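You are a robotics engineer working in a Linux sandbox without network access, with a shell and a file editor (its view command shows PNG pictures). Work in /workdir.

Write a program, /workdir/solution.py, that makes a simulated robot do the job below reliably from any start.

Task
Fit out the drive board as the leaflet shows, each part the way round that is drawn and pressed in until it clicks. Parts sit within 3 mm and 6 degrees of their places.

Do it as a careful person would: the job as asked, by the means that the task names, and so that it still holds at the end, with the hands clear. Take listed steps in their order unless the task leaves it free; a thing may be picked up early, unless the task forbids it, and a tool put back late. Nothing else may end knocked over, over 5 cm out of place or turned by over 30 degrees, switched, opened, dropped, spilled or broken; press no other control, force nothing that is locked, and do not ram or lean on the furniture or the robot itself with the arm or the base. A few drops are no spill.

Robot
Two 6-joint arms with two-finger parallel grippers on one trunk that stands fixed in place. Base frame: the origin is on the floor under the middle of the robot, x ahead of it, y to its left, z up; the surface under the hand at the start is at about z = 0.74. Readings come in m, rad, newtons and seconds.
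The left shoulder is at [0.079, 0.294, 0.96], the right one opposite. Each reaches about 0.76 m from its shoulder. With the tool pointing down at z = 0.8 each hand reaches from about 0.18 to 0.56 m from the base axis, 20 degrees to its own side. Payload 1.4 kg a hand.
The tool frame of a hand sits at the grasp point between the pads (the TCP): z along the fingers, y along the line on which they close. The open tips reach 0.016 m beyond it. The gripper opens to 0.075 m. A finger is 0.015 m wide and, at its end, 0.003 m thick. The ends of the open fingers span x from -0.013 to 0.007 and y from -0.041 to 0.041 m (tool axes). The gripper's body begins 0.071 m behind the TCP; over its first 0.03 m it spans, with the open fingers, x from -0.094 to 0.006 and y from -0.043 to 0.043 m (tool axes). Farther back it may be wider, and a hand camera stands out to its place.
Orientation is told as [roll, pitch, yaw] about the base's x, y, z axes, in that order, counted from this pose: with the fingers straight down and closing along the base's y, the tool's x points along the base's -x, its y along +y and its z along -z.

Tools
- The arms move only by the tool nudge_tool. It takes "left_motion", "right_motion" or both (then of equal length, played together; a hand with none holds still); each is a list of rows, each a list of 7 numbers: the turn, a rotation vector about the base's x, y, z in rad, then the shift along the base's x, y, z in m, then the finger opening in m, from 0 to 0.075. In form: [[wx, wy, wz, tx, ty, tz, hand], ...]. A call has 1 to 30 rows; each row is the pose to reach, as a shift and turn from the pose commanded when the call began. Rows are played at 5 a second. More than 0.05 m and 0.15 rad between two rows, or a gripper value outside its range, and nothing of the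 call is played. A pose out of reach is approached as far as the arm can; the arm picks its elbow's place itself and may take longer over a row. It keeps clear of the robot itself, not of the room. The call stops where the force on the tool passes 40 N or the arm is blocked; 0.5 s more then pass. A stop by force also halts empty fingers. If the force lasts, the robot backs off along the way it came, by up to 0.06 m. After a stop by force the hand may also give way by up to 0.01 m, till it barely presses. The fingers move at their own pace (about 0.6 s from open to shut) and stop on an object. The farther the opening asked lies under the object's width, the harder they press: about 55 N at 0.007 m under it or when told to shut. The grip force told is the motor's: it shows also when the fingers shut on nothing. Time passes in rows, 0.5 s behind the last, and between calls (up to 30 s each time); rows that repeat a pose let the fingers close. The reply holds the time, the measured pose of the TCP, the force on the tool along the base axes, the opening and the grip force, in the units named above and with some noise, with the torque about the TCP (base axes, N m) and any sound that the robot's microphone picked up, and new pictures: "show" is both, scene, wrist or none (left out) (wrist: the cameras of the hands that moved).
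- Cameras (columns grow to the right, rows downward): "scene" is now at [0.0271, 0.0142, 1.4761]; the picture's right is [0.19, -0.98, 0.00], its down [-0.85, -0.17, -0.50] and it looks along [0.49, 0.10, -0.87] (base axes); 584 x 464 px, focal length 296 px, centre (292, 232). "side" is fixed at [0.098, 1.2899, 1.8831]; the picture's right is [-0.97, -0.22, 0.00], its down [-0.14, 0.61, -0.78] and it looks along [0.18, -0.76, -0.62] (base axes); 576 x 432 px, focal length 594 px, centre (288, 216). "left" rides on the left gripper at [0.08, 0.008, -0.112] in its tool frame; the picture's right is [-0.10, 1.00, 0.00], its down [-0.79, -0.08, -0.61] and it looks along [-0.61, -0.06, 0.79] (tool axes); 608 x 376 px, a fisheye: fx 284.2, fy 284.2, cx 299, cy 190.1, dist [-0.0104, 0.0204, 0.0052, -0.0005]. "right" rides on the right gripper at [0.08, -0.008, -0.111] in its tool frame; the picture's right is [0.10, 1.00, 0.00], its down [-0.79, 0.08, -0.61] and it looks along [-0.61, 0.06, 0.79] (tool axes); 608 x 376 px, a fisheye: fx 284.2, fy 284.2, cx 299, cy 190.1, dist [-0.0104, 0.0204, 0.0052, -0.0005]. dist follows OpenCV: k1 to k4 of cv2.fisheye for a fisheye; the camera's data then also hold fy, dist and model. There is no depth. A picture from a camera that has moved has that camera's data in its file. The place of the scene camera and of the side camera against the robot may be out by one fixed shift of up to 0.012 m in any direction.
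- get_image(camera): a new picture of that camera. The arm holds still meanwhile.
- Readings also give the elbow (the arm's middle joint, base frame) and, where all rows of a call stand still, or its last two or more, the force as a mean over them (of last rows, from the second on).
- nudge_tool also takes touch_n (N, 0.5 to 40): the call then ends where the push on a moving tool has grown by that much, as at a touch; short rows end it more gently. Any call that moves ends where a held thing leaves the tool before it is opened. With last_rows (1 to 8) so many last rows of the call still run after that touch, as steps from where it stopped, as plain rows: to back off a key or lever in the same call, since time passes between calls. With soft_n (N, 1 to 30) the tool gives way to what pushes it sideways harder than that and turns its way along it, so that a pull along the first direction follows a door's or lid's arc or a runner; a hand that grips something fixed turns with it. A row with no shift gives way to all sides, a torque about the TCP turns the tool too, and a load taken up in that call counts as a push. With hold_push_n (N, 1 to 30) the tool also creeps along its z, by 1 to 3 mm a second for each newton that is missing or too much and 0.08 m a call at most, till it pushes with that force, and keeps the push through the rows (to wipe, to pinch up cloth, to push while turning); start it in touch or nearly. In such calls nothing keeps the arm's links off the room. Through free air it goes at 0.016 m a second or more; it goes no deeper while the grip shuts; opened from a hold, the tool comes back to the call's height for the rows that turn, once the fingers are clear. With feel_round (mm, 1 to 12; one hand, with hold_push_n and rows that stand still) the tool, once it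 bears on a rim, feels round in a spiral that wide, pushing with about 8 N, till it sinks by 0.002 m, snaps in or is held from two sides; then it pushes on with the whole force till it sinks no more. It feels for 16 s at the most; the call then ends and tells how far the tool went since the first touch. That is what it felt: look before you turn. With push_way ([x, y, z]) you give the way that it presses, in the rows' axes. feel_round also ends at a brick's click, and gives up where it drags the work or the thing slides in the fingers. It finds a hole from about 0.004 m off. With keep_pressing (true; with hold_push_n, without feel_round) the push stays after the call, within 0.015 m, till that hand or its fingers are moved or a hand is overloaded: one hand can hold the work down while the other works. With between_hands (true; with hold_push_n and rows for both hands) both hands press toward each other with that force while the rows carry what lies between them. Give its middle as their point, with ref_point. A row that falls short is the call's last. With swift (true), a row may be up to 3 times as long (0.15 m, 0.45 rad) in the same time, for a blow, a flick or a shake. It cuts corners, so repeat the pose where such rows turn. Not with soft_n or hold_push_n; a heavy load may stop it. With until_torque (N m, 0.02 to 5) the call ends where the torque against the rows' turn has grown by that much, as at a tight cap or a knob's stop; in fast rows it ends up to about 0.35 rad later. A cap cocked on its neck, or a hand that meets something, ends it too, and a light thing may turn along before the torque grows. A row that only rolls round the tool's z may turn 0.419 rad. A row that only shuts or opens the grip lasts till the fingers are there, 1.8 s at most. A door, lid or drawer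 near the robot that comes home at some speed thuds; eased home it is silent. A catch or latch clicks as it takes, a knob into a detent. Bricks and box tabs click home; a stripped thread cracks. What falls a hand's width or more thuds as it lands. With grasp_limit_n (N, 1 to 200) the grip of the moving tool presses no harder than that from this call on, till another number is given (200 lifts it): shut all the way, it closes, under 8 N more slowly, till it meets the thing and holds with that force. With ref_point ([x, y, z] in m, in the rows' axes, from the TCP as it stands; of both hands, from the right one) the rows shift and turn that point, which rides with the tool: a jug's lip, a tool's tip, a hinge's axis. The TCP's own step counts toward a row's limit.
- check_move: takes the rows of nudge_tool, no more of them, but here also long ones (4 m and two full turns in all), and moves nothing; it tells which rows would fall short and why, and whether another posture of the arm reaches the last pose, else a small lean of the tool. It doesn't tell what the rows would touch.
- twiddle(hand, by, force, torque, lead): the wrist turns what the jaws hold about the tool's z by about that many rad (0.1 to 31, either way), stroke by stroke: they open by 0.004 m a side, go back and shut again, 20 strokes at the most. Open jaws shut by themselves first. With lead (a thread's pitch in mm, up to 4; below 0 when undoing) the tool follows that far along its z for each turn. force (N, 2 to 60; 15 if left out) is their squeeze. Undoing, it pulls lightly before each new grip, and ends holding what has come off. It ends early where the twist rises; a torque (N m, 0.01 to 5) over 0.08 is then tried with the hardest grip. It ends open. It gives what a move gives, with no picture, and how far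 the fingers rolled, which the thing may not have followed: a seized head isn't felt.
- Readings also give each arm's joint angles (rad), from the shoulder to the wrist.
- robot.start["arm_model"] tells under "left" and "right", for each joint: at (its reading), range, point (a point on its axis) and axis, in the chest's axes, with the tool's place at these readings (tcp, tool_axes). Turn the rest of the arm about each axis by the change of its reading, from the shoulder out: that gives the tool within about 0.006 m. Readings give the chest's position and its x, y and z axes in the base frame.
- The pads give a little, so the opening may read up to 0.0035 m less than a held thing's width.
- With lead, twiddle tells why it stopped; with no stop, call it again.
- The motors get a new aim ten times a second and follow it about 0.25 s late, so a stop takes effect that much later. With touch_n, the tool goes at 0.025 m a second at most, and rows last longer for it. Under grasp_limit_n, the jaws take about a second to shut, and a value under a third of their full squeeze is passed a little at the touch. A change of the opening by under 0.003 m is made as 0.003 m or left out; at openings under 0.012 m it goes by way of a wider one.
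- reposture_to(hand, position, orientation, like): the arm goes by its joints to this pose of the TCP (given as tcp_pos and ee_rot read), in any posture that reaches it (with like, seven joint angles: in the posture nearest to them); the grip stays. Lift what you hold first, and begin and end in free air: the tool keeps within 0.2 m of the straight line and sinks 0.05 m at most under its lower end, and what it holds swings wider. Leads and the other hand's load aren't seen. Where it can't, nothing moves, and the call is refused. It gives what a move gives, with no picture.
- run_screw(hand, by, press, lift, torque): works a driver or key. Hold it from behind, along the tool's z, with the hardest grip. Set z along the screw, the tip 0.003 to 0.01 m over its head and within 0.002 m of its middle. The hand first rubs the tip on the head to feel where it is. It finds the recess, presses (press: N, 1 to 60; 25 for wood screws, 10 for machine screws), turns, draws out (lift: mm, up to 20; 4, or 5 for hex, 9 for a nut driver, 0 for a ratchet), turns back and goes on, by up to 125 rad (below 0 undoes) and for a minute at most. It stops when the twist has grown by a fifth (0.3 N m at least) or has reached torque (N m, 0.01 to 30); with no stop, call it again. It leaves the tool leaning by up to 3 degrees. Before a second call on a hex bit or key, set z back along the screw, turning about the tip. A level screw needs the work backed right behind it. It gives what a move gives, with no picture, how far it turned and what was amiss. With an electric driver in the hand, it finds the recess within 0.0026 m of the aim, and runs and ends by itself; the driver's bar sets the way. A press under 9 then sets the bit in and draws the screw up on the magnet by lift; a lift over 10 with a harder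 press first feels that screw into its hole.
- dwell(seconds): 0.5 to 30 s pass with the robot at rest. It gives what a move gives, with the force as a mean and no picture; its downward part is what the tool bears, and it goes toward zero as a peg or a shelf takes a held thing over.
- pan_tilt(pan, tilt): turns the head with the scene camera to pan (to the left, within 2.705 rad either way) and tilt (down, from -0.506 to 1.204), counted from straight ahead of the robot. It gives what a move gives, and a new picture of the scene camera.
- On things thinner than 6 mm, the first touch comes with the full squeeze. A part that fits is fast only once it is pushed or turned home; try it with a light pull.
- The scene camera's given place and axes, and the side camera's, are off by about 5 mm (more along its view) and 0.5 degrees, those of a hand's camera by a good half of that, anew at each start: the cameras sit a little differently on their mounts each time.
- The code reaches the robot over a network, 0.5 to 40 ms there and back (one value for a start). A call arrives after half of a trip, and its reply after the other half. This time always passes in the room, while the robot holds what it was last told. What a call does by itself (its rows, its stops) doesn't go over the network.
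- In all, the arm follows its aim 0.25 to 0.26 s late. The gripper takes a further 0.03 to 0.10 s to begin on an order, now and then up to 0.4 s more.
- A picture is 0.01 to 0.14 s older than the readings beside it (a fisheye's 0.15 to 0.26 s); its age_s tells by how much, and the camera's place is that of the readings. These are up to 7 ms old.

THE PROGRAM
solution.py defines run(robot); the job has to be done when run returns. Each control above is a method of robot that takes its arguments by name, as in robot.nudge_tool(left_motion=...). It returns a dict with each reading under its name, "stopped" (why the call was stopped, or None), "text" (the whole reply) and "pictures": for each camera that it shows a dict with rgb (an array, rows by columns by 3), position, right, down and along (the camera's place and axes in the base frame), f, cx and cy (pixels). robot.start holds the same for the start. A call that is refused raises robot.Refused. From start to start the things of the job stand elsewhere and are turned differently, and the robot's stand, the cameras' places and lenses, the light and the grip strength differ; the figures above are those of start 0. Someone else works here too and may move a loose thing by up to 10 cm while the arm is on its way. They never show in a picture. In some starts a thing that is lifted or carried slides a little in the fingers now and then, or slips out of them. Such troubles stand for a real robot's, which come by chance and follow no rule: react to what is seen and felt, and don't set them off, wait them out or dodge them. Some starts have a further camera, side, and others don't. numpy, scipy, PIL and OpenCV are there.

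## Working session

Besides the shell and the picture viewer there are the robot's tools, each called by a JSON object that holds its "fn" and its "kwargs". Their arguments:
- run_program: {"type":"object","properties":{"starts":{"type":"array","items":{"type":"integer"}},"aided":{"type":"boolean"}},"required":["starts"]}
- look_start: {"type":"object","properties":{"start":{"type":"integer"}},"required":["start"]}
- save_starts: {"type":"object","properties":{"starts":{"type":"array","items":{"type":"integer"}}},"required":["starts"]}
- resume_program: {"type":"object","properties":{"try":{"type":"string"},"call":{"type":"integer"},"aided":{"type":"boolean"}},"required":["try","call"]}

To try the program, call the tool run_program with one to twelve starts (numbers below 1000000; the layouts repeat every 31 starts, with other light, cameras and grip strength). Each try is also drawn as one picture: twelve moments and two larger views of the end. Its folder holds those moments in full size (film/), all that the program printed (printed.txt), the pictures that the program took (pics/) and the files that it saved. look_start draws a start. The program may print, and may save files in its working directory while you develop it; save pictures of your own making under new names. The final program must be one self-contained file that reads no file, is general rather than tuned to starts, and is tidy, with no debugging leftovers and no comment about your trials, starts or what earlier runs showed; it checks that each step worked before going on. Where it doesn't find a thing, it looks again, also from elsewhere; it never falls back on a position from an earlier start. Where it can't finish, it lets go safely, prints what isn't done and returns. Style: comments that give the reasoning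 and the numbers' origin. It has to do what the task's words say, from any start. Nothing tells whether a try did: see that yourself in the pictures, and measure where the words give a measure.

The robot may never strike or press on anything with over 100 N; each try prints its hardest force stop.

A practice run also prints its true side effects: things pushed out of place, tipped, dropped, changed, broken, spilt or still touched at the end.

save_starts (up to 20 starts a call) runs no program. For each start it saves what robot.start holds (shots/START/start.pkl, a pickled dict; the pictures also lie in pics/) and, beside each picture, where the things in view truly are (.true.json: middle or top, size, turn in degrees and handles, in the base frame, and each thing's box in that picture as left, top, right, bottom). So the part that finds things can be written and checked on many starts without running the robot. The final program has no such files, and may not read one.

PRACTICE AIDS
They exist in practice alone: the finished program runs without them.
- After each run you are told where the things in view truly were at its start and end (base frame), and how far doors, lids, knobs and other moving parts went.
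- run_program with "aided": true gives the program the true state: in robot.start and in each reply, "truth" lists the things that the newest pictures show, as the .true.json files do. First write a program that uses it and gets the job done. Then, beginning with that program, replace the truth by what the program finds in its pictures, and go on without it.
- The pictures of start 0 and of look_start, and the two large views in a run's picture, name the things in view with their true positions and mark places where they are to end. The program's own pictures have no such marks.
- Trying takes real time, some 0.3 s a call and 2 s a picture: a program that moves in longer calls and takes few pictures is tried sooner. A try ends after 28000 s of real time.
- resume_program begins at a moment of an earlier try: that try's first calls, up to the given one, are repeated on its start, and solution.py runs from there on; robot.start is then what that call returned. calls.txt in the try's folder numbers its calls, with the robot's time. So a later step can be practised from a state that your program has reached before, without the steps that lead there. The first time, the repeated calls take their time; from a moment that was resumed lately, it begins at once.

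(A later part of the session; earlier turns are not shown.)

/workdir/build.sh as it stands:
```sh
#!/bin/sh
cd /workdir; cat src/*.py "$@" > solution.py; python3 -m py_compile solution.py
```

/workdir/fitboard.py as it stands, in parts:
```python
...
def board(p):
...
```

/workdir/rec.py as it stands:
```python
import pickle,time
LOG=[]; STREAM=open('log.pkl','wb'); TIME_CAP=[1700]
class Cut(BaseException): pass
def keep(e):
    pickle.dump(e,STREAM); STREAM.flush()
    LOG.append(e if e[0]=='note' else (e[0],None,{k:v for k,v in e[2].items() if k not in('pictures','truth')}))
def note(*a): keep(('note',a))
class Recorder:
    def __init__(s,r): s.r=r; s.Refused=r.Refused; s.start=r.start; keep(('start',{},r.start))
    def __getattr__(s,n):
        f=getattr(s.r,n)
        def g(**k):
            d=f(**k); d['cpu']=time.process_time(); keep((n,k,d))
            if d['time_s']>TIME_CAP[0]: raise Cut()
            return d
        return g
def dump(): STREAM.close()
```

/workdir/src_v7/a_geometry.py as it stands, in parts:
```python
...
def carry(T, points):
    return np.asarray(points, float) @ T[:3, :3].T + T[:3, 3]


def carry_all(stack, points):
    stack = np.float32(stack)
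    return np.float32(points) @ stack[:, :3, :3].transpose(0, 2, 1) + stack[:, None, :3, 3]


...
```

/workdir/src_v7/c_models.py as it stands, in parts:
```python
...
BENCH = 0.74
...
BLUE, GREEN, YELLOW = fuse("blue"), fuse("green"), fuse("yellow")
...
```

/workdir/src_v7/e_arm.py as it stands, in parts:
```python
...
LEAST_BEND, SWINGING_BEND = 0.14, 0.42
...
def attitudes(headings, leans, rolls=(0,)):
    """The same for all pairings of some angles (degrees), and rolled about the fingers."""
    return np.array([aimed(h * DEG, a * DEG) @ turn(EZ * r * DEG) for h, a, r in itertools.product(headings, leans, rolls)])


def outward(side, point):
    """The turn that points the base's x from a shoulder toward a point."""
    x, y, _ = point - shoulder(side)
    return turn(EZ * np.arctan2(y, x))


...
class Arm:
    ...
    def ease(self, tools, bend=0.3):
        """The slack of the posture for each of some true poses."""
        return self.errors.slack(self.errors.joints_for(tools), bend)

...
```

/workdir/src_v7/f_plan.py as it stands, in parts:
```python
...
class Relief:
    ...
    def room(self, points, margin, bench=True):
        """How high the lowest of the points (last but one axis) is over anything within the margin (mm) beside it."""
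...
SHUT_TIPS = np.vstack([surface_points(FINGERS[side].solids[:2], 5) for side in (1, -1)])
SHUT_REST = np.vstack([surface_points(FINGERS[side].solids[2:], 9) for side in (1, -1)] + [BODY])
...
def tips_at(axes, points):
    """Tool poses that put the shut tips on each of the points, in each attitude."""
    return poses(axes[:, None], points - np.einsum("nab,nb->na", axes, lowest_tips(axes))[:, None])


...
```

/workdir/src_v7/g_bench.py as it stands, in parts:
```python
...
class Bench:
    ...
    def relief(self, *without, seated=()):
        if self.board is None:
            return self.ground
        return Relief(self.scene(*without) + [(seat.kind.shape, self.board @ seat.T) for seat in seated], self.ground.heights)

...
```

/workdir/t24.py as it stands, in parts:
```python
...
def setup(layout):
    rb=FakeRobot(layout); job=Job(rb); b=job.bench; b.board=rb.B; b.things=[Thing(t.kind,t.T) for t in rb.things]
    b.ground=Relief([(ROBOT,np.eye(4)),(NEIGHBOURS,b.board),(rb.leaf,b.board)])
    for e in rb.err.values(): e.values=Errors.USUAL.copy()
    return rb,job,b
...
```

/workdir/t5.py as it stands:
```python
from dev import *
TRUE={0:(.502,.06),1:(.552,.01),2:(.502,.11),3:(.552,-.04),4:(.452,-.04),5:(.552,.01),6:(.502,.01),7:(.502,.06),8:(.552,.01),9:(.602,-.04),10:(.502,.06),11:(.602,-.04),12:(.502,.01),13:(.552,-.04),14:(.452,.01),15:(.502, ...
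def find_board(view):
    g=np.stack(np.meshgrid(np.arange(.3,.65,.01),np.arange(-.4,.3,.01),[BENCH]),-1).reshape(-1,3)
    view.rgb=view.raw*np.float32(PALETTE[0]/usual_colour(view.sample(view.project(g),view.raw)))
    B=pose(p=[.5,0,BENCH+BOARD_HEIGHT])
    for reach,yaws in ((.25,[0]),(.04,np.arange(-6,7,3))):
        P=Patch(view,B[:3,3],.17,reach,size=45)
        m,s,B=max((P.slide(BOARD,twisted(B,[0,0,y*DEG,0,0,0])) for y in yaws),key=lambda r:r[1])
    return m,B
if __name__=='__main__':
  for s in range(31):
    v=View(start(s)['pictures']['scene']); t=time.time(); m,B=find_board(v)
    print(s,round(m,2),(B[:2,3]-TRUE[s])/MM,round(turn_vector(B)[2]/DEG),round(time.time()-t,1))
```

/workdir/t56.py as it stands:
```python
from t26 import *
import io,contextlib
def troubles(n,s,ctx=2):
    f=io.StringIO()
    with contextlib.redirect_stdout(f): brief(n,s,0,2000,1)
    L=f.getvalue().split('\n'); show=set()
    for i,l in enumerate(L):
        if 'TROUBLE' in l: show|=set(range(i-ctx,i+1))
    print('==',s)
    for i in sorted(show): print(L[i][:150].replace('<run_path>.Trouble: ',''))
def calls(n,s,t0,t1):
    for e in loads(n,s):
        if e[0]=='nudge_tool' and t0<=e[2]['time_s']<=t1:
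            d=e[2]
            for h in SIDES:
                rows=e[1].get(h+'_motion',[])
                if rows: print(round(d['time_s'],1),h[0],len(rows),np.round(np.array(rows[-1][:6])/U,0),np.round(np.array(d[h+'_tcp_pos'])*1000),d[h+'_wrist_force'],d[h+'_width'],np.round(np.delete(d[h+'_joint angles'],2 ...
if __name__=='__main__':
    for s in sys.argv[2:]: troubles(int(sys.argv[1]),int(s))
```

```bash
cd /workdir && cat t24.py t50.py t64.py t40.py t70.py; python3 t50.py 025 71 40 42 2>&1 | tail -60
```

```text
from fake import *
def setup(layout):
    rb=FakeRobot(layout); job=Job(rb); b=job.bench; b.board=rb.B; b.things=[Thing(t.kind,t.T) for t in rb.things]
    b.ground=Relief([(ROBOT,np.eye(4)),(NEIGHBOURS,b.board),(rb.leaf,b.board)])
    for e in rb.err.values(): e.values=Errors.USUAL.copy()
    return rb,job,b
def put(rb,arm,T):
    rb.read[arm.name]=rb.cmd[arm.name]=arm.errors.reading_for(T); arm.take(rb.reply()); arm.aim=arm.reading
def desc(t): return f"lean {np.arccos(np.clip(-t[2,2],-1,1))/DEG:.0f} az {np.arctan2(t[1,2],t[0,2])/DEG:.0f} close {np.round(t[:3,1],1)} at {np.round(t[:3,3]*1000)}"
if __name__=='__main__':
  import __main__
  for layout in map(int,sys.argv[1:]):
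    rb,job,b=setup(layout); rng=np.random.default_rng(0); rb.nudge_tool=lambda **k: rb.reply()
    for seat in SEATS:
        thing=next(t for t in b.loose() if t.kind is seat.kind); b.take(thing); plan=job.plan(thing); H=plan.holds
        ks=np.argwhere(plan.seated<plan.seated.min()+1.2); txt=''
        for k,n in ks[rng.permutation(len(ks))[:4]]:
            arm=job.arms[k]; arm.load,arm.hold,arm.width,arm.meant=thing,H.T[n],H.width[n],n; rb.w[arm.name]=arm.width; rb.w[arm.other.name]=.075
            _,goal=plan.seat_pose(arm); mouth=shifted(goal,EZ*seat.depth)
            put(rb,arm,shifted(mouth,.025*EZ)@arm.hold); put(rb,arm.other,parking(arm.other.side))
            res=[]; ov,ot=viewpoint,travel
            def vp(*a):
                res.append('novp'); r=ov(*a); res[-1]=r; return r
            g=Job.post_watcher.__globals__; g['viewpoint']=vp; Arm.follow=lambda *a,**k:None
            r=job.post_watcher(arm,mouth); g['viewpoint']=ov
            if r:
                eye=((res[0]@arm.other.mount)-mouth)[:3,3]; own=((mouth@arm.hold@arm.mount)-mouth)[:3,3]
                txt+=f" ok d{np.linalg.norm(eye)*1000:.0f} a{np.arccos(unit(eye)@unit(own))/DEG:.0f} e{np.arcsin(unit(eye)[2])/DEG:.0f} |"
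            else: txt+=f" {'NOVP' if isinstance(res[0],str) else 'NOWAY'} {arm.name} {desc(arm.T)} |"
            arm.load=None
        print(seat.name,txt,flush=True)
        thing.T,thing.seat=b.board@seat.T,seat; b.things.append(thing)
from dev import *
from t5 import TRUE
import re
def slides(n,s):
    L=loads(n,s); out=[]
    for i,e in enumerate(L):
        if e[0]=='note' and e[1][0]=='say' and ' slide ' in e[1][1]:
            m=e[1][1]; word=m.split(' slide ')[1].split(' at ')[0].split()[-1]; h='left' if ' left ' in m else 'right'
            near=np.array([float(x) for x in re.search(r' at \[([^\]]*)\]',m)[1].split()])/1000
            calls=[]
            for x in L[i+1:]:
                if x[0]=='note' and x[1][0]=='say' and (' seek ' in x[1][1] or 'TROUBLE' in x[1][1]): break
                if x[0]=='nudge_tool': calls.append(x)
            def tr(d):
                ts=[t for t in d.get('truth',[]) if word in t['name'] and 'holder' not in t['name']]
                return min(ts,key=lambda t:np.linalg.norm(np.array(t['centre'])[:2]-near)) if ts else None
            a,b=tr(calls[-4][2]) if len(calls)>3 else None,tr(calls[-1][2])
            print(s,m[:130].replace('. ',' ').replace('  ',' '),'=>',a and b and (np.round((np.array(b['centre'])-a['centre'])*1000),a['yaw'],b['yaw'],b['tilt']))
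if __name__=='__main__':
    for s in sys.argv[2:]: slides(int(sys.argv[1]),int(s))
from t24 import *
rb,job,b=setup(int(sys.argv[1]))
for t in b.things: print(t.kind.name, np.round(t.middle*1000), np.round(t.T[2,:3],1), np.round(np.arctan2(t.T[1,:3],t.T[0,:3])/DEG))
print('board',np.round(b.board[:3,3]*1000))
t=next(t for t in b.things if t.kind is YELLOW)
t0=time.time()
for others in [[]]+[[n] for n in job.neighbours(t)]:
    plan=job.plan(t,b.relief(t,*others)); print([o.kind.name for o in others], plan.pick(t.T,True).cost, plan.pick(t.T,False).cost, round(time.time()-t0))
for n in job.neighbours(t): print(n.kind.name, job.plan(n).pick(n.T,True).cost)
R=b.relief()
h=R.heights[300:900,500:1400]; im=cv2.applyColorMap(np.uint8(np.clip((h-BENCH)/0.06,0,1)**.5*255),cv2.COLORMAP_JET)[::-1,::-1]
cv2.imwrite('v/relief.png',im)
from t24 import *
for layout in map(int,sys.argv[1:]):
    rb,job,b=setup(layout); costs=[]
    def take(thing,pick,aside):
        if aside or pick.cost>7.5: print(f"  {layout} take {thing.kind.name} {pick.arm.name} {'aside' if aside else ''} {pick.cost:.1f} {desc(thing.T@pick.hold)}")
        if aside:
            plan=job.plan(thing); stages,onward,_=plan.staging; thing.T=stages[onward.argmin()]
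        else:
            thing.seat=job.plan(thing).seat; thing.T=b.board@thing.seat.T; costs.append(round(pick.cost))
    def slide(thing,k):
        job.strokes.append(k); q=joints_for(k.arm.side,tips_at(k.axes[None],k.way))
        print(f"  {layout} slide {thing.kind.name} at {np.round(thing.middle[:2]*1000)} {k.arm.name} F{k.force} c{k.cost:.1f} {desc(pose(k.axes,k.way[0]))[:14]} by {np.round(k.shift[:2]*1000)} elbow {q[:,2].min()-FOREARM_BEND:.2f} after {len(costs)}"); thing.T=shifted(thing.T,k.shift)
    job.take,job.slide=take,slide; job.survey=job.complete_survey=lambda:True; t0=time.time()
    job.work(); print(layout,len(costs),costs,round(time.time()-t0),flush=True)
from t56 import *
n,s,t0,t1=map(int,sys.argv[1:5])
vs=looks(n,s,t0,t1)
ims=[]
for v in vs[:9]:
    im=overlay(v,[(BOARD,v.B)],(),1,(0,0,608,376)); cv2.putText(im,f'{v.t:.0f}{v.h[0]}',(3,14),0,.5,(0,255,255)); ims.append(im)
while len(ims)%3: ims.append(0*ims[0])
cv2.imwrite('v/a.png',np.vstack([np.hstack(ims[i:i+3]) for i in range(0,len(ims),3)]))
71 t64 slide green fuse at [738 99.] left F1 lean 52 az -46 close [0.8 0.2 0.6] at [738 70 745.] by [ 0 56.] => (array([-4., 37.,  0.]), -50.0, -46.0, 88)
71 t124 slide yellow fuse at [772 169.] left F1 lean 57 az -30 close [ 0.6 -0  0.8] at [797 151 745.] by [-45 45.] => (array([-37., -33.,   0.]), -82.0, -46.0, 88)
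71 t162 slide relay at [735 30.] left F1 lean 52 az -42 close [0.7 0 0.7] at [724 71 757.] by [ 10 -39.] => (array([  9., -33.,   0.]), 80.0, 81.0, 90)
71 t254 slide green fuse at [734 136.] left F1 lean 52 az -43 close [0.8 0.2 0.6] at [734 107 741.] by [ 0 48.] => (array([ 2., 40.,  0.]), -46.0, -42.0, 88)
71 t294 slide relay at [745 -4.] left F1 lean 57 az -44 close [ 0.6 -0.2 0.8] at [747 39 757.] by [ -0 -32.] => (array([  5., -22.,   0.]), 81.0, 89.0, 90)
71 t334 slide relay at [749 -25.] right F1 lean 54 az 41 close [-0.6 -0.2 -0.8] at [742 10 757.] by [ 17 -62.] => (array([ 21., -39.,   0.]), 89.0, 97.0, 90)
40 t66 slide green fuse at [738 105.] left F1 lean 52 az -46 close [0.8 0.2 0.6] at [738 75 745.] by [ 0 56.] => (array([-4., 37.,  0.]), -51.0, -46.0, 88)
40 t126 slide yellow fuse at [772 175.] left F1 lean 57 az -30 close [ 0.6 -0  0.8] at [797 157 745.] by [-45 45.] => (array([-37., -33.,   0.]), -82.0, -46.0, 88)
40 t166 slide relay at [735 35.] left F1 lean 52 az -42 close [0.7 0 0.7] at [724 76 757.] by [ 10 -39.] => (array([ 10., -23.,   0.]), 80.0, 81.0, 90)
40 t254 slide green fuse at [734 142.] left F1 lean 44 az -3 close [-0.7 0.3 -0.7] at [723 106 741.] by [10 39.] => (array([17., 30.,  0.]), -46.0, -46.0, 88)
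40 t329 slide relay at [746 13.] right F1 lean 54 az 44 close [-0.6 -0.2 -0.8] at [748 -22 757.] by [ 0 24.] => (array([ 5., 21.,  0.]), 81.0, 67.0, 90)
40 t374 slide relay at [751 33.] left F1 lean 57 az -41 close [ 0.6 -0.2 0.8] at [744 -3 757.] by [17 62.] => (array([21., 44.,  0.]), 67.0, 45.0, 87)
40 t416 slide relay at [771 77.] left F5 lean 57 az -38 close [ 0.6 -0.1 0.8] at [770 74 768.] by [ 0 40.] => (array([-3., 12.,  0.]), 45.0, 44.0, 90)
40 t449 slide relay at [769 89.] left F1 lean 60 az -47 close [ 0.5 -0.2 0.8] at [769 53 757.] by [ 0 64.] => (array([14., 40.,  0.]), 44.0, 30.0, 90)
40 t478 slide relay at [782 128.] left F1 lean 64 az -34 close [0.6 0.2 0.8] at [782 93 757.] by [ 0 64.] => (array([15., 48.,  0.]), 30.0, -7.0, 90)
40 t504 slide relay at [797 176.] left F1 lean 64 az -20 close [0.5 0.1 0.9] at [802 153 757.] by [-12 46.] => (array([ 1., 37.,  0.]), -7.0, -34.0, 90)
40 t544 slide relay at [797 213.] left F1 lean 64 az -27 close [0.5 0 0.9] at [817 180 757.] by [-28 48.] => (array([-2., 31.,  0.]), -34.0, -35.0, 90)
40 t576 slide relay at [795 243.] left F1 lean 64 az 16 close [-0.5 0.1 -0.9] at [823 274 757.] by [-45 -45.] => (array([ -6., -25.,   0.]), -35.0, 18.0, 90)
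40 t1499 slide relay at [789 216.] left F1 lean 64 az 3 close [-0.4 0.2 -0.9] at [816 243 757.] by [-45 -45.] => (array([-17., -37.,   0.]), 18.0, 45.0, 90)
40 t1533 slide relay at [771 184.] left F1 lean 57 az -30 close [ 0.6 -0  0.8] at [791 146 751.] by [-28 48.] => (array([ 0., 27.,  0.]), 45.0, 40.0, 90)
40 t1559 slide relay at [773 211.] left F1 lean 60 az -17 close [0.5 0.1 0.8] at [802 180 757.] by [-40 40.] => (array([-27.,  32.,   4.]), 40.0, 160.0, 180)
42 t52 slide yellow fuse at [711 -14.] left F5 lean 52 az -6 close [-0.6 0.1 -0.8] at [717 -14 750.] by [ 0 136.] => (array([0., 0., 0.]), -171.0, -171.0, 88)
42 t112 slide yellow fuse at [711 -15.] left F5 lean 52 az -16 close [-0.6 0.2 -0.8] at [717 -8 750.] by [ 0 136.] => (array([0., 0., 0.]), -171.0, -171.0, 88)
42 t163 slide yellow fuse at [711 -15.] left F5 lean 52 az -46 close [ 0.6 -0.2 0.8] at [716 -5 750.] by [23 85.] => (array([0., 0., 0.]), -171.0, -171.0, 88)
42 t222 slide yellow fuse at [711 -13.] left F5 lean 52 az -15 close [-0.5 0.4 -0.8] at [710 -7 750.] by [ 0 136.] => (array([0., 0., 0.]), -171.0, -171.0, 88)
42 t269 slide yellow fuse at [711 -15.] left F5 lean 52 az -6 close [-0.6 0.1 -0.8] at [717 -8 750.] by [ 0 136.] => (array([0., 0., 0.]), -171.0, -171.0, 88)
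42 t326 slide yellow fuse at [711 -15.] left F5 lean 52 az -16 close [-0.5 0.4 -0.8] at [710 -9 750.] by [ 0 136.] => (array([0., 0., 0.]), -171.0, -171.0, 88)
42 t381 slide yellow fuse at [711 -15.] left F5 lean 52 az -16 close [-0.5 0.4 -0.8] at [710 -9 750.] by [ 0 136.] => (array([0., 0., 0.]), -171.0, -171.0, 88)
42 t435 slide yellow fuse at [711 -15.] left F5 lean 52 az -16 close [-0.5 0.4 -0.8] at [710 -9 750.] by [ 0 136.] => (array([0., 0., 0.]), -171.0, -171.0, 88)
42 t488 slide yellow fuse at [711 -15.] left F5 lean 52 az -16 close [-0.5 0.4 -0.8] at [710 -9 750.] by [ 0 136.] => (array([0., 0., 0.]), -171.0, -171.0, 88)
42 t538 slide yellow fuse at [711 -15.] left F5 lean 52 az -16 close [-0.6 0.2 -0.8] at [717 -8 750.] by [ 0 136.] => (array([0., 0., 0.]), -171.0, -171.0, 88)
42 t592 slide yellow fuse at [711 -15.] left F5 lean 52 az -6 close [-0.6 0.1 -0.8] at [717 -8 750.] by [ 0 136.] => (array([0., 0., 0.]), -171.0, -171.0, 88)
42 t648 slide yellow fuse at [711 -15.] left F5 lean 52 az -16 close [-0.6 0.2 -0.8] at [717 -8 750.] by [ 0 136.] => (array([0., 0., 0.]), -171.0, -171.0, 88)
42 t708 slide yellow fuse at [711 -15.] left F5 lean 52 az -16 close [-0.6 0.2 -0.8] at [717 -8 750.] by [ 0 136.] => (array([0., 0., 0.]), -171.0, -171.0, 88)
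42 t769 slide yellow fuse at [711 -15.] left F5 lean 52 az -6 close [-0.6 0.1 -0.8] at [717 -8 750.] by [ 0 136.] => (array([0., 0., 0.]), -171.0, -171.0, 88)
42 t828 slide yellow fuse at [711 -15.] left F5 lean 52 az -16 close [-0.5 0.4 -0.8] at [710 -9 750.] by [ 0 136.] => (array([0., 0., 0.]), -171.0, -171.0, 88)
42 t886 slide yellow fuse at [711 -15.] left F5 lean 52 az -16 close [-0.5 0.4 -0.8] at [710 -9 750.] by [ 0 136.] => (array([0., 0., 0.]), -171.0, -171.0, 88)
42 t944 slide yellow fuse at [711 -15.] left F5 lean 52 az -16 close [-0.5 0.4 -0.8] at [710 -9 750.] by [ 0 136.] => (array([0., 0., 0.]), -171.0, -171.0, 88)
42 t996 slide yellow fuse at [711 -15.] left F5 lean 52 az -16 close [-0.6 0.2 -0.8] at [717 -8 750.] by [ 0 136.] => (array([0., 0., 0.]), -171.0, -171.0, 88)
42 t1052 slide yellow fuse at [711 -15.] left F5 lean 52 az -6 close [-0.6 0.1 -0.8] at [717 -8 750.] by [ 0 136.] => (array([0., 0., 0.]), -171.0, -171.0, 88)
42 t1117 slide yellow fuse at [712 -15.] left F5 lean 52 az -16 close [-0.6 0.2 -0.8] at [717 -8 750.] by [ 0 136.] => (array([0., 0., 0.]), -171.0, -171.0, 88)
```

```bash
cd /workdir && cat src/g_bench.py | sed -n 1,140p; ls runs/025_start42/film runs/025_start42/pics | head -40
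```

```text
# ---------------------------------------------------------------- what is where

# The robot's own mounting slab and the feet of its arms, in the base frame.
ROBOT = Shape([box((-70, 175), 930, (740, 880), "grey", edges=False)]
              + [box((0, 125), about(y, 120), (880, 1050), "grey", edges=False) for y in (-300, 300)])
# The work area about the board, in its frame. Beside it stand the tools of other jobs, up to 0.1 m tall.
AREA = np.array([(-0.26, -0.44), (0.25, 0.4)])
NEIGHBOURS = Shape([box((-140, 400), ys, (-28, 72), "grey", edges=False) for ys in ((-800, -455), (425, 800))])
MAT = Shape([box((-240, 150), (-440, 280), (-29, -28), "mat", edges=False)])
NEXT_TABLE = Shape([box((-255, 400), (303, 800), (-29, -28), "white", edges=False)])
LEAFLET_SLOPE = np.tan(60 * DEG)
# What there is to find, the big things first, since they explain much of the pictures.
WANTED = {TRAY: 1, HOLDER: 1, STAND: 1, CARD: 1, RED: 3, PURPLE: 3, BLUE: 1, GREEN: 1, YELLOW: 1, JUMPER: 1, RELAY: 2}
# Agreement with the pictures from which a thing is still there, is believed when new, and is sought no further.
PRESENT, CONVINCING, CERTAIN = 0.13, 0.3, 0.62
# Turns that leave a part's outline nearly as it is. Only a driver's stripe and a relay's label and blades tell them apart.
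LOOKALIKES = {RED: HALF_TURN, PURPLE: HALF_TURN, RELAY: QUARTER_TURN}
ANY_WAY = Rotation.random(700, random_state=1).as_matrix()  # no way of lying is much over 20 degrees from one of these


class Thing:
    def __init__(self, kind, T):
        self.kind, self.T, self.seat = kind, T, None
        self.sure = True  # False once a picture has shown that it isn't here any more
        self.facing = 0  # the evidence so far that it is this way round

    @property
    def middle(self):
        return carry(self.T, self.kind.middle)

    def check_way_round(self, views, others):
        """Weigh the colours for this pose against those for its lookalike. Tells if that has turned it round."""
        if self.kind not in LOOKALIKES:
            return False
        shape, other = self.kind.shape, self.T @ LOOKALIKES[self.kind]
        for view in views:
            patch = Patch(view, self.middle, self.kind.radius, MM, others, size=40)
            self.facing += patch.preference(shape, self.T, other)
            self.facing += 0.25 * (patch.best(shape, self.T)[1] - patch.best(shape, other)[1])
        if self.facing >= 0:
            return False
        self.T, self.facing = other, -self.facing
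        return True


def settled(kind, T):
    """The nearest pose in which a part lies still on the bench."""
    rest = max(kind.rests, key=lambda pair: pair[0][2, :3] @ T[2, :3])[0]
    R = Rotation.align_vectors([EZ], [T[:3, :3] @ rest[2, :3]])[0].as_matrix() @ T[:3, :3]
    return pose(R, np.r_[(carry(T, kind.middle) - R @ kind.middle)[:2], BENCH + rest[2, 3]])


def bench_grid(xs, ys):
    return np.stack(np.broadcast_arrays(xs[:, None], ys[None], BENCH), -1)


class Bench:
    """The robot's knowledge of the work place. All poses are in one frame, which is tied to the board once found."""

    def __init__(self):
        self.board, self.things, self.ground = None, [], Relief([(ROBOT, np.eye(4))])
        self.views = []  # the pictures that were taken since a thing was last moved

    def loose(self):
        return [t for t in self.things if t.kind.grips and not t.seat]

    def lacks(self, kind):
        return WANTED[kind] - sum(t.kind is kind for t in self.things)

    def is_filled(self, seat):
        return any(t.seat is seat for t in self.things)

    def take(self, thing):
        self.things.remove(thing)
        self.views = []

    def unseat(self, point):
        """The seated part nearest to a point has come out, and has to be found again."""
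        for thing in sorted((t for t in self.things if t.seat), key=lambda t: np.linalg.norm(t.middle - point))[:1]:
            thing.seat, thing.sure, self.views = None, False, []

    def scene(self, *without):
        return [(BOARD, self.board), (NEXT_TABLE, self.board)] + [(t.kind.shape, t.T) for t in self.things if t not in without]

    def relief(self, *without, seated=()):
        if self.board is None:
            return self.ground
        return Relief(self.scene(*without) + [(seat.kind.shape, self.board @ seat.T) for seat in seated], self.ground.heights)

    def find_board(self, view):
        """The board's place to about 0.02 m, from the head's camera. Most of the bench ahead is mat."""
        ahead = bench_grid(np.arange(0.3, 0.65, 0.01), np.arange(-0.4, 0.3, 0.01)).reshape(-1, 3)
        view.rgb = view.raw * np.float32(PALETTE[MAT_FACE] / usual_colour(view.sample(view.project(ahead), view.raw)))
        T = pose(p=(0.5, 0, BENCH + BOARD_HEIGHT))
        for reach, turns in ((0.25, [0]), (0.04, range(-9, 10, 3))):
            patch = Patch(view, T[:3, 3], 0.17, reach, size=45)
            mean, _, T = max((patch.slide(BOARD, twisted(T, np.r_[EZ * a * DEG, 0, 0, 0])) for a in turns),
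                             key=lambda match: match[1])
        self.board = T
        return mean

    def find_leaflets(self, view):
        """The leaflets are big white sheets on ramps behind the board. The head's camera shows where their feet are."""
        step = 4 * MM
        xs, ys = self.board[0, 3] + np.arange(0.13, 0.45, step), self.board[1, 3] + np.arange(-0.6, 0.268, step)
        lightness, redness, _ = np.moveaxis(tone(view.sample(view.project(bench_grid(xs, ys)))) - tone(PALETTE[MAT_FACE]), -1, 0)
        _, labels, stats, _ = cv2.connectedComponentsWithStats(np.uint8((redness > 0.08) & (lightness > -0.1)))
        sheets = (labels > 0) & (stats[labels, cv2.CC_STAT_AREA] * step ** 2 > 0.008)
        feet = median_filter(np.where(sheets.any(0), xs[sheets.argmax(0)], xs[-1]), 23, mode="nearest") - 6 * MM
        x, y = (corner + np.arange(size) * MM for corner, size in zip(Relief.CORNER, Relief.SIZE))
        ramps = np.clip((x[:, None] - np.interp(y, ys, feet, right=xs[-1])) * LEAFLET_SLOPE, 0, 0.3)
        self.ground = Relief([(ROBOT, np.eye(4)), (NEIGHBOURS, self.board)], np.float32(BENCH + ramps))

    def balance(self, view):
        """Scale the picture's colours so that the mat, and the board where it fills the view, look as usual."""
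        height, width = view.raw.shape[:2]
        uv = np.stack(np.meshgrid(np.arange(5, width, 9), np.arange(5, height, 9)), -1).reshape(-1, 2)
        uv = uv[view.shows(uv, 25)]
        faces = faces_of(cast(view.with_hand(self.scene() + [(MAT, self.board)]), view.T[:3, 3], view.rays(uv)))
        colours = view.raw[uv[:, 1], uv[:, 0]]
        on_mat, on_board, on_fingers = faces == MAT_FACE, faces == PCB_FACE, faces // 2 == MATERIALS.index("finger")
        if on_mat.sum() > 40:
            gain = PALETTE[MAT_FACE] / usual_colour(colours[on_mat])
            if blows_out(gain):
                # The mat then only gives a limit. The dark fingers give the colour cast well, and the level to about 15 %.
                rough = view.gain if view.reliable_gain else FINGER_GREY / usual_colour(colours[on_fingers])
                gain = rough * min(1, (gain / rough).min())
        elif on_board.sum() > 40:
            gain = view.gain * PALETTE[PCB_FACE, 1] / np.median(colours[on_board, 1] * view.gain[1])
        else:
            gain = view.gain
        if view.reliable_gain:
            # From picture to picture only the exposure changes, and by less than a third.
            gain = view.gain * np.clip(np.mean(gain / view.gain), 0.75, 1.33)
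        view.rgb = view.raw * np.float32(gain)
        view.palette = Palette(255 * gain) if blows_out(gain) else USUAL_PALETTE
        return gain

    def aim_at_board(self, view):
        """Turn a camera whose direction is some degrees off till the board is where the picture shows it."""
runs/025_start42/film:
00_0s.png
01_25s.png
02_92s.png
03_142s.png
04_197s.png
05_313s.png
06_431s.png
07_680s.png
08_916s.png
09_1150s.png
10_1566s.png
11_1701s.png

runs/025_start42/pics:
000_left.json
000_left.png
000_right.json
000_right.png
000_scene.json
000_scene.png
000_side.json
000_side.png
002_scene.json
002_scene.png
004_left.json
004_left.png
007_left.json
007_left.png
009_left.json
009_left.png
013_left.json
013_left.png
019_right.json
019_right.png
023_right.json
023_right.png
025_right.json
025_right.png
028_right.json
```

View /workdir/runs/025_start42/film.png

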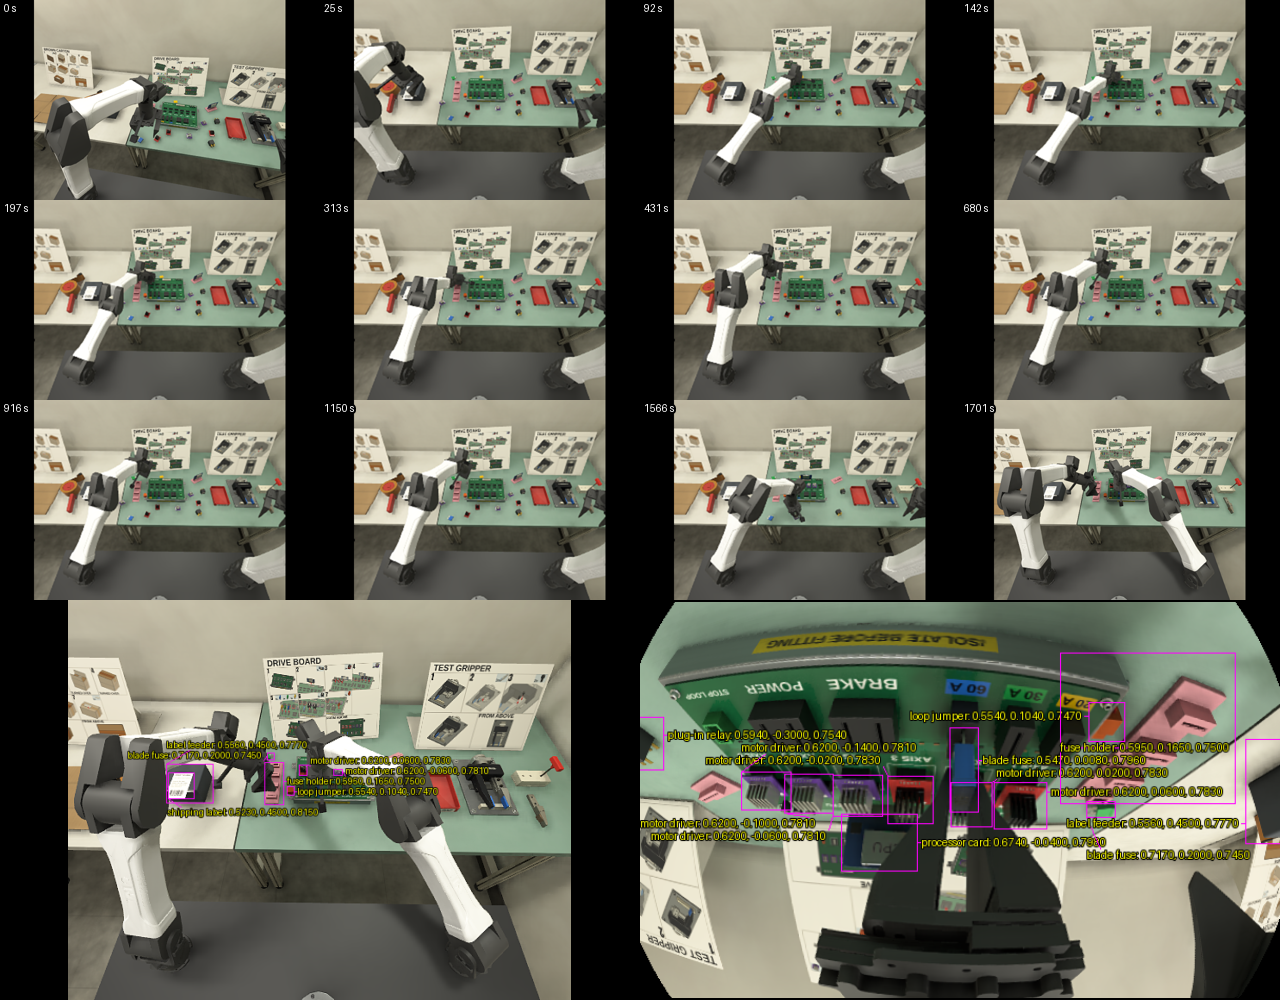

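```bash
cd /workdir && cat dbg.py | head -70; cat fk.sh; sed -n 1,60p fake.py; cat t74.py
```

```text
import traceback
U=np.array([DEG]*3+[MM]*3)
np.set_printoptions(precision=1,suppress=True,linewidth=220)
VERB=[0]
def say(level,*a):
    if level<=VERB[0]: print(*a)
    note('say',' '.join(map(str,a)),level)
def desc(t): return f"lean {np.arccos(np.clip(-t[2,2],-1,1))/DEG:.0f} az {np.arctan2(t[1,2],t[0,2])/DEG:.0f} close {np.round(t[:3,1],1)} at {np.round(t[:3,3]*1000)}"
def wrap(cls,name):
    def deco(f):
        old=getattr(cls,name); setattr(cls,name,lambda *a,**k:f(old,*a,**k))
    return deco
def now(s): return f"t{s.arms[0].reply['time_s']:.0f}"
def logview(s,arm,view,tag=''):
    note('look',tag,arm.name,view.T,arm.mount,view.rgb.mean((0,1))/view.raw.mean((0,1)),arm.load and (arm.load.kind.name,arm.load_pose),s.bench.board,[(t.kind.name,t.T) for t in s.bench.things],arm.other.T,arm.other.load and (arm.other.load.kind.name,arm.other.load_pose),view.at)
@wrap(Arm,'picture')
def _(old,arm):
    v=old(arm); v.at=len(LOG)-1; v.arm=arm
    while LOG[v.at][0]=='note': v.at-=1
    return v
@wrap(Job,'survey')
def _(old,s):
    rv=Bench.review
    def first(b):
        for v in b.views: logview(s,v.arm,v,'survey')
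        Bench.review=rv
        if not globals().get('NO_REVIEW'): rv(b)
    Bench.review=first; old(s)
@wrap(Bench,'search')
def _(old,b,kind,hints):
    r=old(b,kind,hints); n=b.lacks(kind); say(2,'  search',kind.name,n,[round(float(a),2) for a,*_ in r],[np.round(carry(T,kind.middle)*1000) for a,T,_ in r[:n]]); return r
@wrap(Job,'look')
def _(old,s,arm):
    T0=arm.T; view=old(s,arm); logview(s,arm,view)
    say(3,f"  {now(s)} look {arm.name[0]} cam {twist_between(T0,arm.T)/U if view.placed else None}"); return view
@wrap(Job,'find_load')
def _(old,s,arm,earlier=0):
    watched=True; H0=arm.hold; r=old(s,arm,earlier); note('held',arm.name,watched,arm.load.kind.name,arm.T,H0,arm.hold,r)
    say(2 if arm.hold is not H0 else 3,f"  {now(s)} held{'2' if watched else '1'} {twist_between(arm.T@inverse(H0),arm.load_pose)/U} {r:.2f} w{arm.opening*1000:.1f}"); return r
@wrap(Job,'refit')
def _(old,s,arm,thing):
    T=thing.T; sc=old(s,arm,thing); say(2,f'  {now(s)} refit {twist_between(T,thing.T)/U} {sc:.2f} local {arm.local/U}'); note('part',thing.kind.name,thing.T); return sc
@wrap(Job,'grasp')
def _(old,s,arm,thing,T,number,span):
    try: old(s,arm,thing,T,number,span)
    finally: say(1,f"{now(s)} grasp {arm.name} {desc(arm.T)} w {span*1000:.1f}/{arm.opening*1000:.1f}")
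@wrap(Job,'take')
def _(old,s,thing,pick,aside): say(1,f"{now(s)} take {thing.kind.name} {pick.arm.name} cost {pick.cost:.1f} {'aside' if aside else ''} at {np.round(thing.middle*1000)}"); old(s,thing,pick,aside)
@wrap(Job,'set_down')
def _(old,s,arm,T): say(1,f"{now(s)} stage {desc(T@arm.hold)}"); old(s,arm,T)
@wrap(Job,'hand_over')
def _(old,s,arm,*a): say(1,f"{now(s)} pass"); old(s,arm,*a)
@wrap(Job,'slide')
def _(old,s,thing,k): say(0,f"{now(s)} slide {thing.kind.name} at {np.round(thing.middle[:2]*1000)} {k.arm.name} F{k.force} {desc(pose(k.axes,k.way[0]))} by {np.round(k.shift[:2]*1000)}"); old(s,thing,k)
@wrap(Job,'seek')
def _(old,s,kinds): say(0,f"{now(s)} seek {[k.name for k in kinds]}"); old(s,kinds)
@wrap(Job,'post_watcher')
def _(old,s,arm,T):
    r=old(s,arm,T); say(1 if r else 0,f"  watcher {r} eye {np.round(((arm.other.T@arm.other.mount)-T)[:3,3]*1000)} {desc(arm.other.T)}"); return r
@wrap(Job,'plug')
def _(old,s,arm,seat,goal):
    s.goal=goal; say(1,f"{now(s)} plug {seat.name} {arm.name} {desc(goal@arm.hold)}"); old(s,arm,seat,goal)
@wrap(Job,'line_up')
def _(old,s,arm,goal,*a):
    n=len(LOG); r=old(s,arm,goal,*a); say(1,f"  lined {twist_between(goal,arm.load_pose)/U} looks {sum(e[0]=='note' and e[1][0]=='look' for e in LOG[n:])}"); return r
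@wrap(Job,'let_go')
def _(old,s,arm,T,*a):
    say(2,f"  let go at {twist_between(T,arm.load_pose)/U}")
    return old(s,arm,T,*a)
@wrap(Job,'recover')
#!/bin/sh
# fk.sh "layout opts" "layout opts"
cd /workdir; cat src/*.py rec.py dbg.py | sed 's/^VERB=\[0\]/VERB=[1]/' > /tmp/fakesol.py
i=0; for a in "$@"; do i=$((i+1)); echo "$a"; done | xargs -P2 -I{} sh -c 'timeout 1500 python3 -u fake.py {} > "/tmp/f_$(echo {} | tr -d " =.").txt" 2>&1'
for a in "$@"; do echo "== $a"; grep -E "FAKE|Trying|Giving|Not done|Error|slide|seek|no click|watcher False|aside|stage|File" "/tmp/f_$(echo $a | tr -d " =.").txt" | cut -c1-150 | head -${N:-22}; done
"""A crude kinematic stand-in for the robot, to shake out program errors."""
from dev import *
from t5 import TRUE
class Refused(Exception): pass
def inside(shape,T,pts,tol):
    p=carry(inverse(T),pts); out=np.zeros(len(p),bool)
    for s in shape.solids: out|=(p@s.planes[:,:3].T+s.planes[:,3]).max(1)<-tol
    return out
class FakeRobot:
    Refused=Refused
    def __init__(s,layout,seed=0,move=0,slip=0,drop=0):
        s.rng=np.random.default_rng(seed); s.start=start(layout); s.B=pose(p=(*TRUE[layout],.768)); s.time=0; s.move,s.slip,s.drop=move,slip,drop
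        s.err={h:Errors(SIDES[h]) for h in SIDES}
        for e in s.err.values(): e.values=e.values+e.SPREAD*s.rng.normal(size=len(e.SPREAD))*.6
        s.read={h:tool(s.start,h) for h in SIDES}; s.cmd=dict(s.read); s.w={h:.075 for h in SIDES}; s.held={h:None for h in SIDES}
        s.mount={h:inverse(s.read[h])@View(s.start['pictures'][h]).told for h in SIDES}
        s.things=[]; fuses=[BLUE,GREEN,YELLOW]
        for t in truth(layout):
            n=t['name'].split()[-1]; c=np.array(t['centre'] if 'centre' in t else t['top'])
            k={'card':CARD,'relay':RELAY,'jumper':JUMPER,'tray':TRAY,'holder':HOLDER,'stand':STAND}.get(n) or (n=='fuse' and fuses.pop()) or (n=='driver' and (RED if t['size'][1]>.037 else PURPLE))
            if not k: continue
            rest=pose(p=EZ*.008) if k is CARD else max(k.rests,key=lambda r:r[0][2,2])[0] if k in(RED,PURPLE,TRAY,HOLDER,STAND) else max(k.rests,key=lambda r:abs(r[0][2,1]))[0]
            yaw=t['yaw']+90 if rest[2,2]>.9 else t['yaw']+180-np.arctan2(rest[1,2],rest[0,2])/DEG
            s.things.append(Thing(k,pose(turn(EZ*yaw*DEG),(*c[:2],BENCH))@shifted(rest,-carry(rest,k.middle)*[1,1,0]))); s.things[-1].tilt=t['tilt']
        for k,n in WANTED.items():
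            if sum(t.kind is k for t in s.things)<n: print('fake lacks',k.name)
        s.leaf=Shape([Solid([(x+190,y,z) for y in ys for x,z in((0,-28),(3,-28),(130,197),(133,197))],'white') for ys in((-170,180),(-680,-335))])
    def T(s,h): return s.err[h].true(s.read[h])
    def render(s,p,T):
        v=View(p,T); H,W=v.raw.shape[:2]; uv=np.stack(np.meshgrid(np.arange(W),np.arange(H)),-1).reshape(-1,2)
        sc=[(NEXT_TABLE,s.B),(BOARD,s.B),(s.leaf,s.B),(Shape([box((-300,900),2000,(-40,-28.5),'mat',False)]),s.B)]+[(t.kind.shape,t.T) for t in s.things]+[x for h in SIDES for x in seen_hand(s.T(h),s.w[h])]
        hits=cast(sc,T[:3,3],v.rays(uv)); im=np.where(hits[3][:,None]>=0,painted(hits[3],hits[4])[:,0],90)*v.shows(uv,-1)[:,None]
        im=cv2.GaussianBlur(im.reshape(H,W,3),(0,0),.7)*[.9,.85,.8]+s.rng.normal(0,1.5,(H,W,3))
        return np.uint8(im.clip(0,255))
    def reply(s,show=(),**k):
        d=dict(time_s=s.time,stopped=None,text='',pictures={}); d.update(k)
        for h in SIDES:
            d[h+'_tcp_pos']=s.read[h][:3,3].tolist(); d[h+'_ee_rot']=Rotation.from_matrix(s.read[h][:3,:3]@DOWN).as_euler('xyz').tolist(); d[h+'_width']=s.w[h]; d[h+'_wrist_force']=[0,0,0]; d[h+'_grip_force']=55*bool(s.held[h])
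        for h in show:
            C=s.read[h]@s.mount[h]; p=dict(s.start['pictures'][h],position=C[:3,3],right=C[:3,0],down=C[:3,1],along=C[:3,2])
            p['rgb']=s.render(p,s.T(h)@s.mount[h]); d['pictures'][h]=p
        return d
    def pan_tilt(s,pan,tilt):
        p=dict(s.start['pictures']['scene']); C=pose(turn(EZ*pan)@turn(EY*tilt)@np.array([[0,0,1],[-1,0,0],[0,-1,0.]]),(.03,0,1.476))
        p.update(position=C[:3,3],right=C[:3,0],down=C[:3,1],along=C[:3,2]); p['rgb']=s.render(p,shifted(C,[.004,-.005,.003])); d=s.reply(); d['pictures']['scene']=p; return d
    def settle(s,t,rest=None):
        rest=max(t.kind.rests,key=lambda r:r[0][2,:3]@t.T[2,:3])[0] if rest is None else rest
        R=turn(np.cross(t.T[:3,:3]@rest[2,:3],EZ))@t.T[:3,:3]; yaw=R@rest[:3,:3].T; m=t.middle
        z=BENCH+BOARD_HEIGHT*(np.abs(m[:2]-s.B[:2,3])<(.092,.125)).all()
        t.T=pose(turn(EZ*np.arctan2(yaw[1,0],yaw[0,0])),(*m[:2],z))@shifted(rest,-carry(rest,t.kind.middle)*[1,1,0])
    def jaws(s,h,w):
        o='left' if h=='right' else 'right'
        if s.held[h]:
            t=s.held[h][0]
            if w>s.w[h]+.001:
                s.held[h]=None; s.w[h]=w
                if not t.seat and not s.held[o]:
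                    if carry(t.T,t.kind.shape.corners)[:,2].min()>BENCH+.004: print('FAKE: let go from',carry(t.T,t.kind.shape.corners)[:,2].min())
                    s.settle(t)
            return
# replay the survey of a logged try
from t56 import *
def replay(n,s,t1=None):
    L=loads(n,s); pics=[e[2] for e in L if e[0]=='nudge_tool' and e[2]['pictures']][:8]; ov=next(e[2] for e in L if e[0]=='pan_tilt')
    class R: start=L[0][2]; Refused=Exception; pan_tilt=staticmethod(lambda **k:ov)
    job=Job(R); it=iter(pics); job.park=job.face=lambda *a:None
    def wait(arm,**k): d=next(it); arm.take(d); arm.other.take(d)
    for a in job.arms: a.wait=functools.partial(wait,a)
    old=job.bench.search; scores=[]
    def search(kind,h):
        r=old(kind,h); k=job.bench.lacks(kind); scores.append((kind.name,[round(float(a),2) for a,*_ in r][:k+1])); return r
    job.bench.search=search; job.survey(); return job,scores
if __name__=='__main__':
    from t5 import TRUE
    for a in sys.argv[1:]:
        n,s=map(int,a.split(':')); t=time.time(); job,scores=replay(n,s); b=job.bench
        print(s,' '.join(f"{k.split()[0][:4]}{k.split()[-1][:2]}{v}" for k,v in scores),'lacks',[k.name for k in WANTED if b.lacks(k)],[np.round(a.gain,2) for a in job.arms],round(time.time()-t))
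        if len(sys.argv)==2:
            ims=[overlay(v,[(t.kind.shape,t.T) for t in b.things],b.scene()[:1],1,(0,0,608,376)) for v in b.views[4:]]
            cv2.imwrite('v/a.png',np.vstack([np.hstack(ims[:2]),np.hstack(ims[2:])]))
```

```bash
cd /workdir && cat > t90.py <<'E'
from t24 import *
rb,job,b=setup(11)
print('board',np.round(b.board[:3,3]*1000))
t=next(t for t in b.things if t.kind is YELLOW)
print(np.round(t.middle*1000),np.round(t.T,2)); print(np.round(carry(t.T,t.kind.shape.corners)*1000)[[0,2,4,6,8,10,12,14,16,18,24,26]])
R=b.relief(t)
A=attitudes(range(-60,61,5),range(36,66,1),(0,45,-45,60,-60,75,-75,85,-85,95,-95,105,-105,110,-110,115,-115,120,-120,125,-125,130,-130,135,-135))
lab=list(itertools.product(range(-60,61,5),range(36,66,1),(0,45,-45,60,-60,75,-75,85,-85,95,-95,105,-105,110,-110,115,-115,120,-120,125,-125,130,-130,135,-135)))
for arm in job.arms:
  for y in (-0.035,-0.01,0.015,0.05):
    row=''
    for x in (0.712,0.718,0.724,0.730,0.736,0.745):
        p=np.array([x,y,BENCH+0.005]); axes=outward(arm.side,p)@A
        tools=tips_at(axes,p[None]); ease=arm.ease(tools,1.3*LEAST_BEND); w=np.flatnonzero(ease>0)
        if not len(w): row+=' | none'; continue
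        tips,rest=(carry_all(tools[w],P) for P in (SHUT_TIPS,SHUT_REST))
        bare=np.minimum(R.room(tips,0,bench=False),R.room(rest,0))
        k=bare.argmax(); row+=f' | {5-bare[k]*1000:.1f} {lab[w[k]]}'
    print(arm.name,y,row,flush=True)
E
./build.sh rec.py dbg.py; time python3 t90.py
```

```text
fake lacks scrap tray
fake lacks fuse holder
fake lacks card stand
board [602. -40. 768.]
[723. -10. 745.] [[-0.16 -0.03  0.99  0.71]
 [ 0.99 -0.01  0.16 -0.01]
 [ 0.    1.    0.03  0.74]
 [ 0.    0.    0.    1.  ]]
[[720. -25. 740.]
 [720. -25. 749.]
 [716.   4. 740.]
 [716.   4. 749.]
 [739. -23. 740.]
 [738. -23. 750.]
 [734.   7. 740.]
 [734.   7. 750.]
 [708. -24. 744.]
 [708. -24. 745.]
 [706.  -8. 744.]
 [706.  -8. 745.]]
left -0.035  | 17.0 (-20, 56, 60) | 17.3 (-20, 58, 60) | 19.0 (-15, 60, 60) | 21.6 (15, 58, -85) | 25.1 (15, 61, -85) | none
left -0.01  | 14.4 (-25, 56, 45) | 11.6 (-20, 54, 60) | 10.7 (15, 51, -85) | 12.9 (15, 53, -85) | 17.5 (10, 56, -85) | 23.5 (-20, 60, 85)
left 0.015  | 12.8 (-25, 52, 45) | 9.7 (-20, 50, 60) | 8.0 (15, 47, -85) | 8.0 (15, 49, -85) | 9.9 (15, 51, -85) | 15.9 (15, 55, -85)
left 0.05  | 11.6 (-25, 48, 45) | 7.9 (-20, 46, 60) | 5.6 (15, 43, -85) | 4.4 (-40, 57, 60) | 1.9 (-35, 56, 60) | 3.8 (-25, 52, 75)
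right -0.035  | 12.7 (25, 47, -60) | 8.8 (35, 51, -60) | 9.9 (35, 53, -60) | 9.7 (20, 49, -75) | 8.9 (20, 50, -75) | 12.6 (-20, 52, 85)
right -0.01  | 14.9 (-25, 47, 75) | 14.0 (20, 48, -75) | 12.4 (25, 50, -75) | 10.5 (-25, 51, 85) | 13.4 (20, 54, -75) | 17.5 (-20, 56, 85)
right 0.015  | 15.1 (-20, 48, 85) | 12.5 (15, 55, -60) | 11.4 (-20, 52, 85) | 15.2 (-20, 54, 85) | 19.0 (-20, 57, 85) | 25.1 (-20, 61, 85)
right 0.05  | 17.7 (-25, 55, 85) | 19.4 (15, 58, -75) | 24.0 (-15, 61, 75) | 26.6 (-20, 62, 85) | none | none
real	0m5.421s
user	0m4.877s
sys	0m0.503s
```

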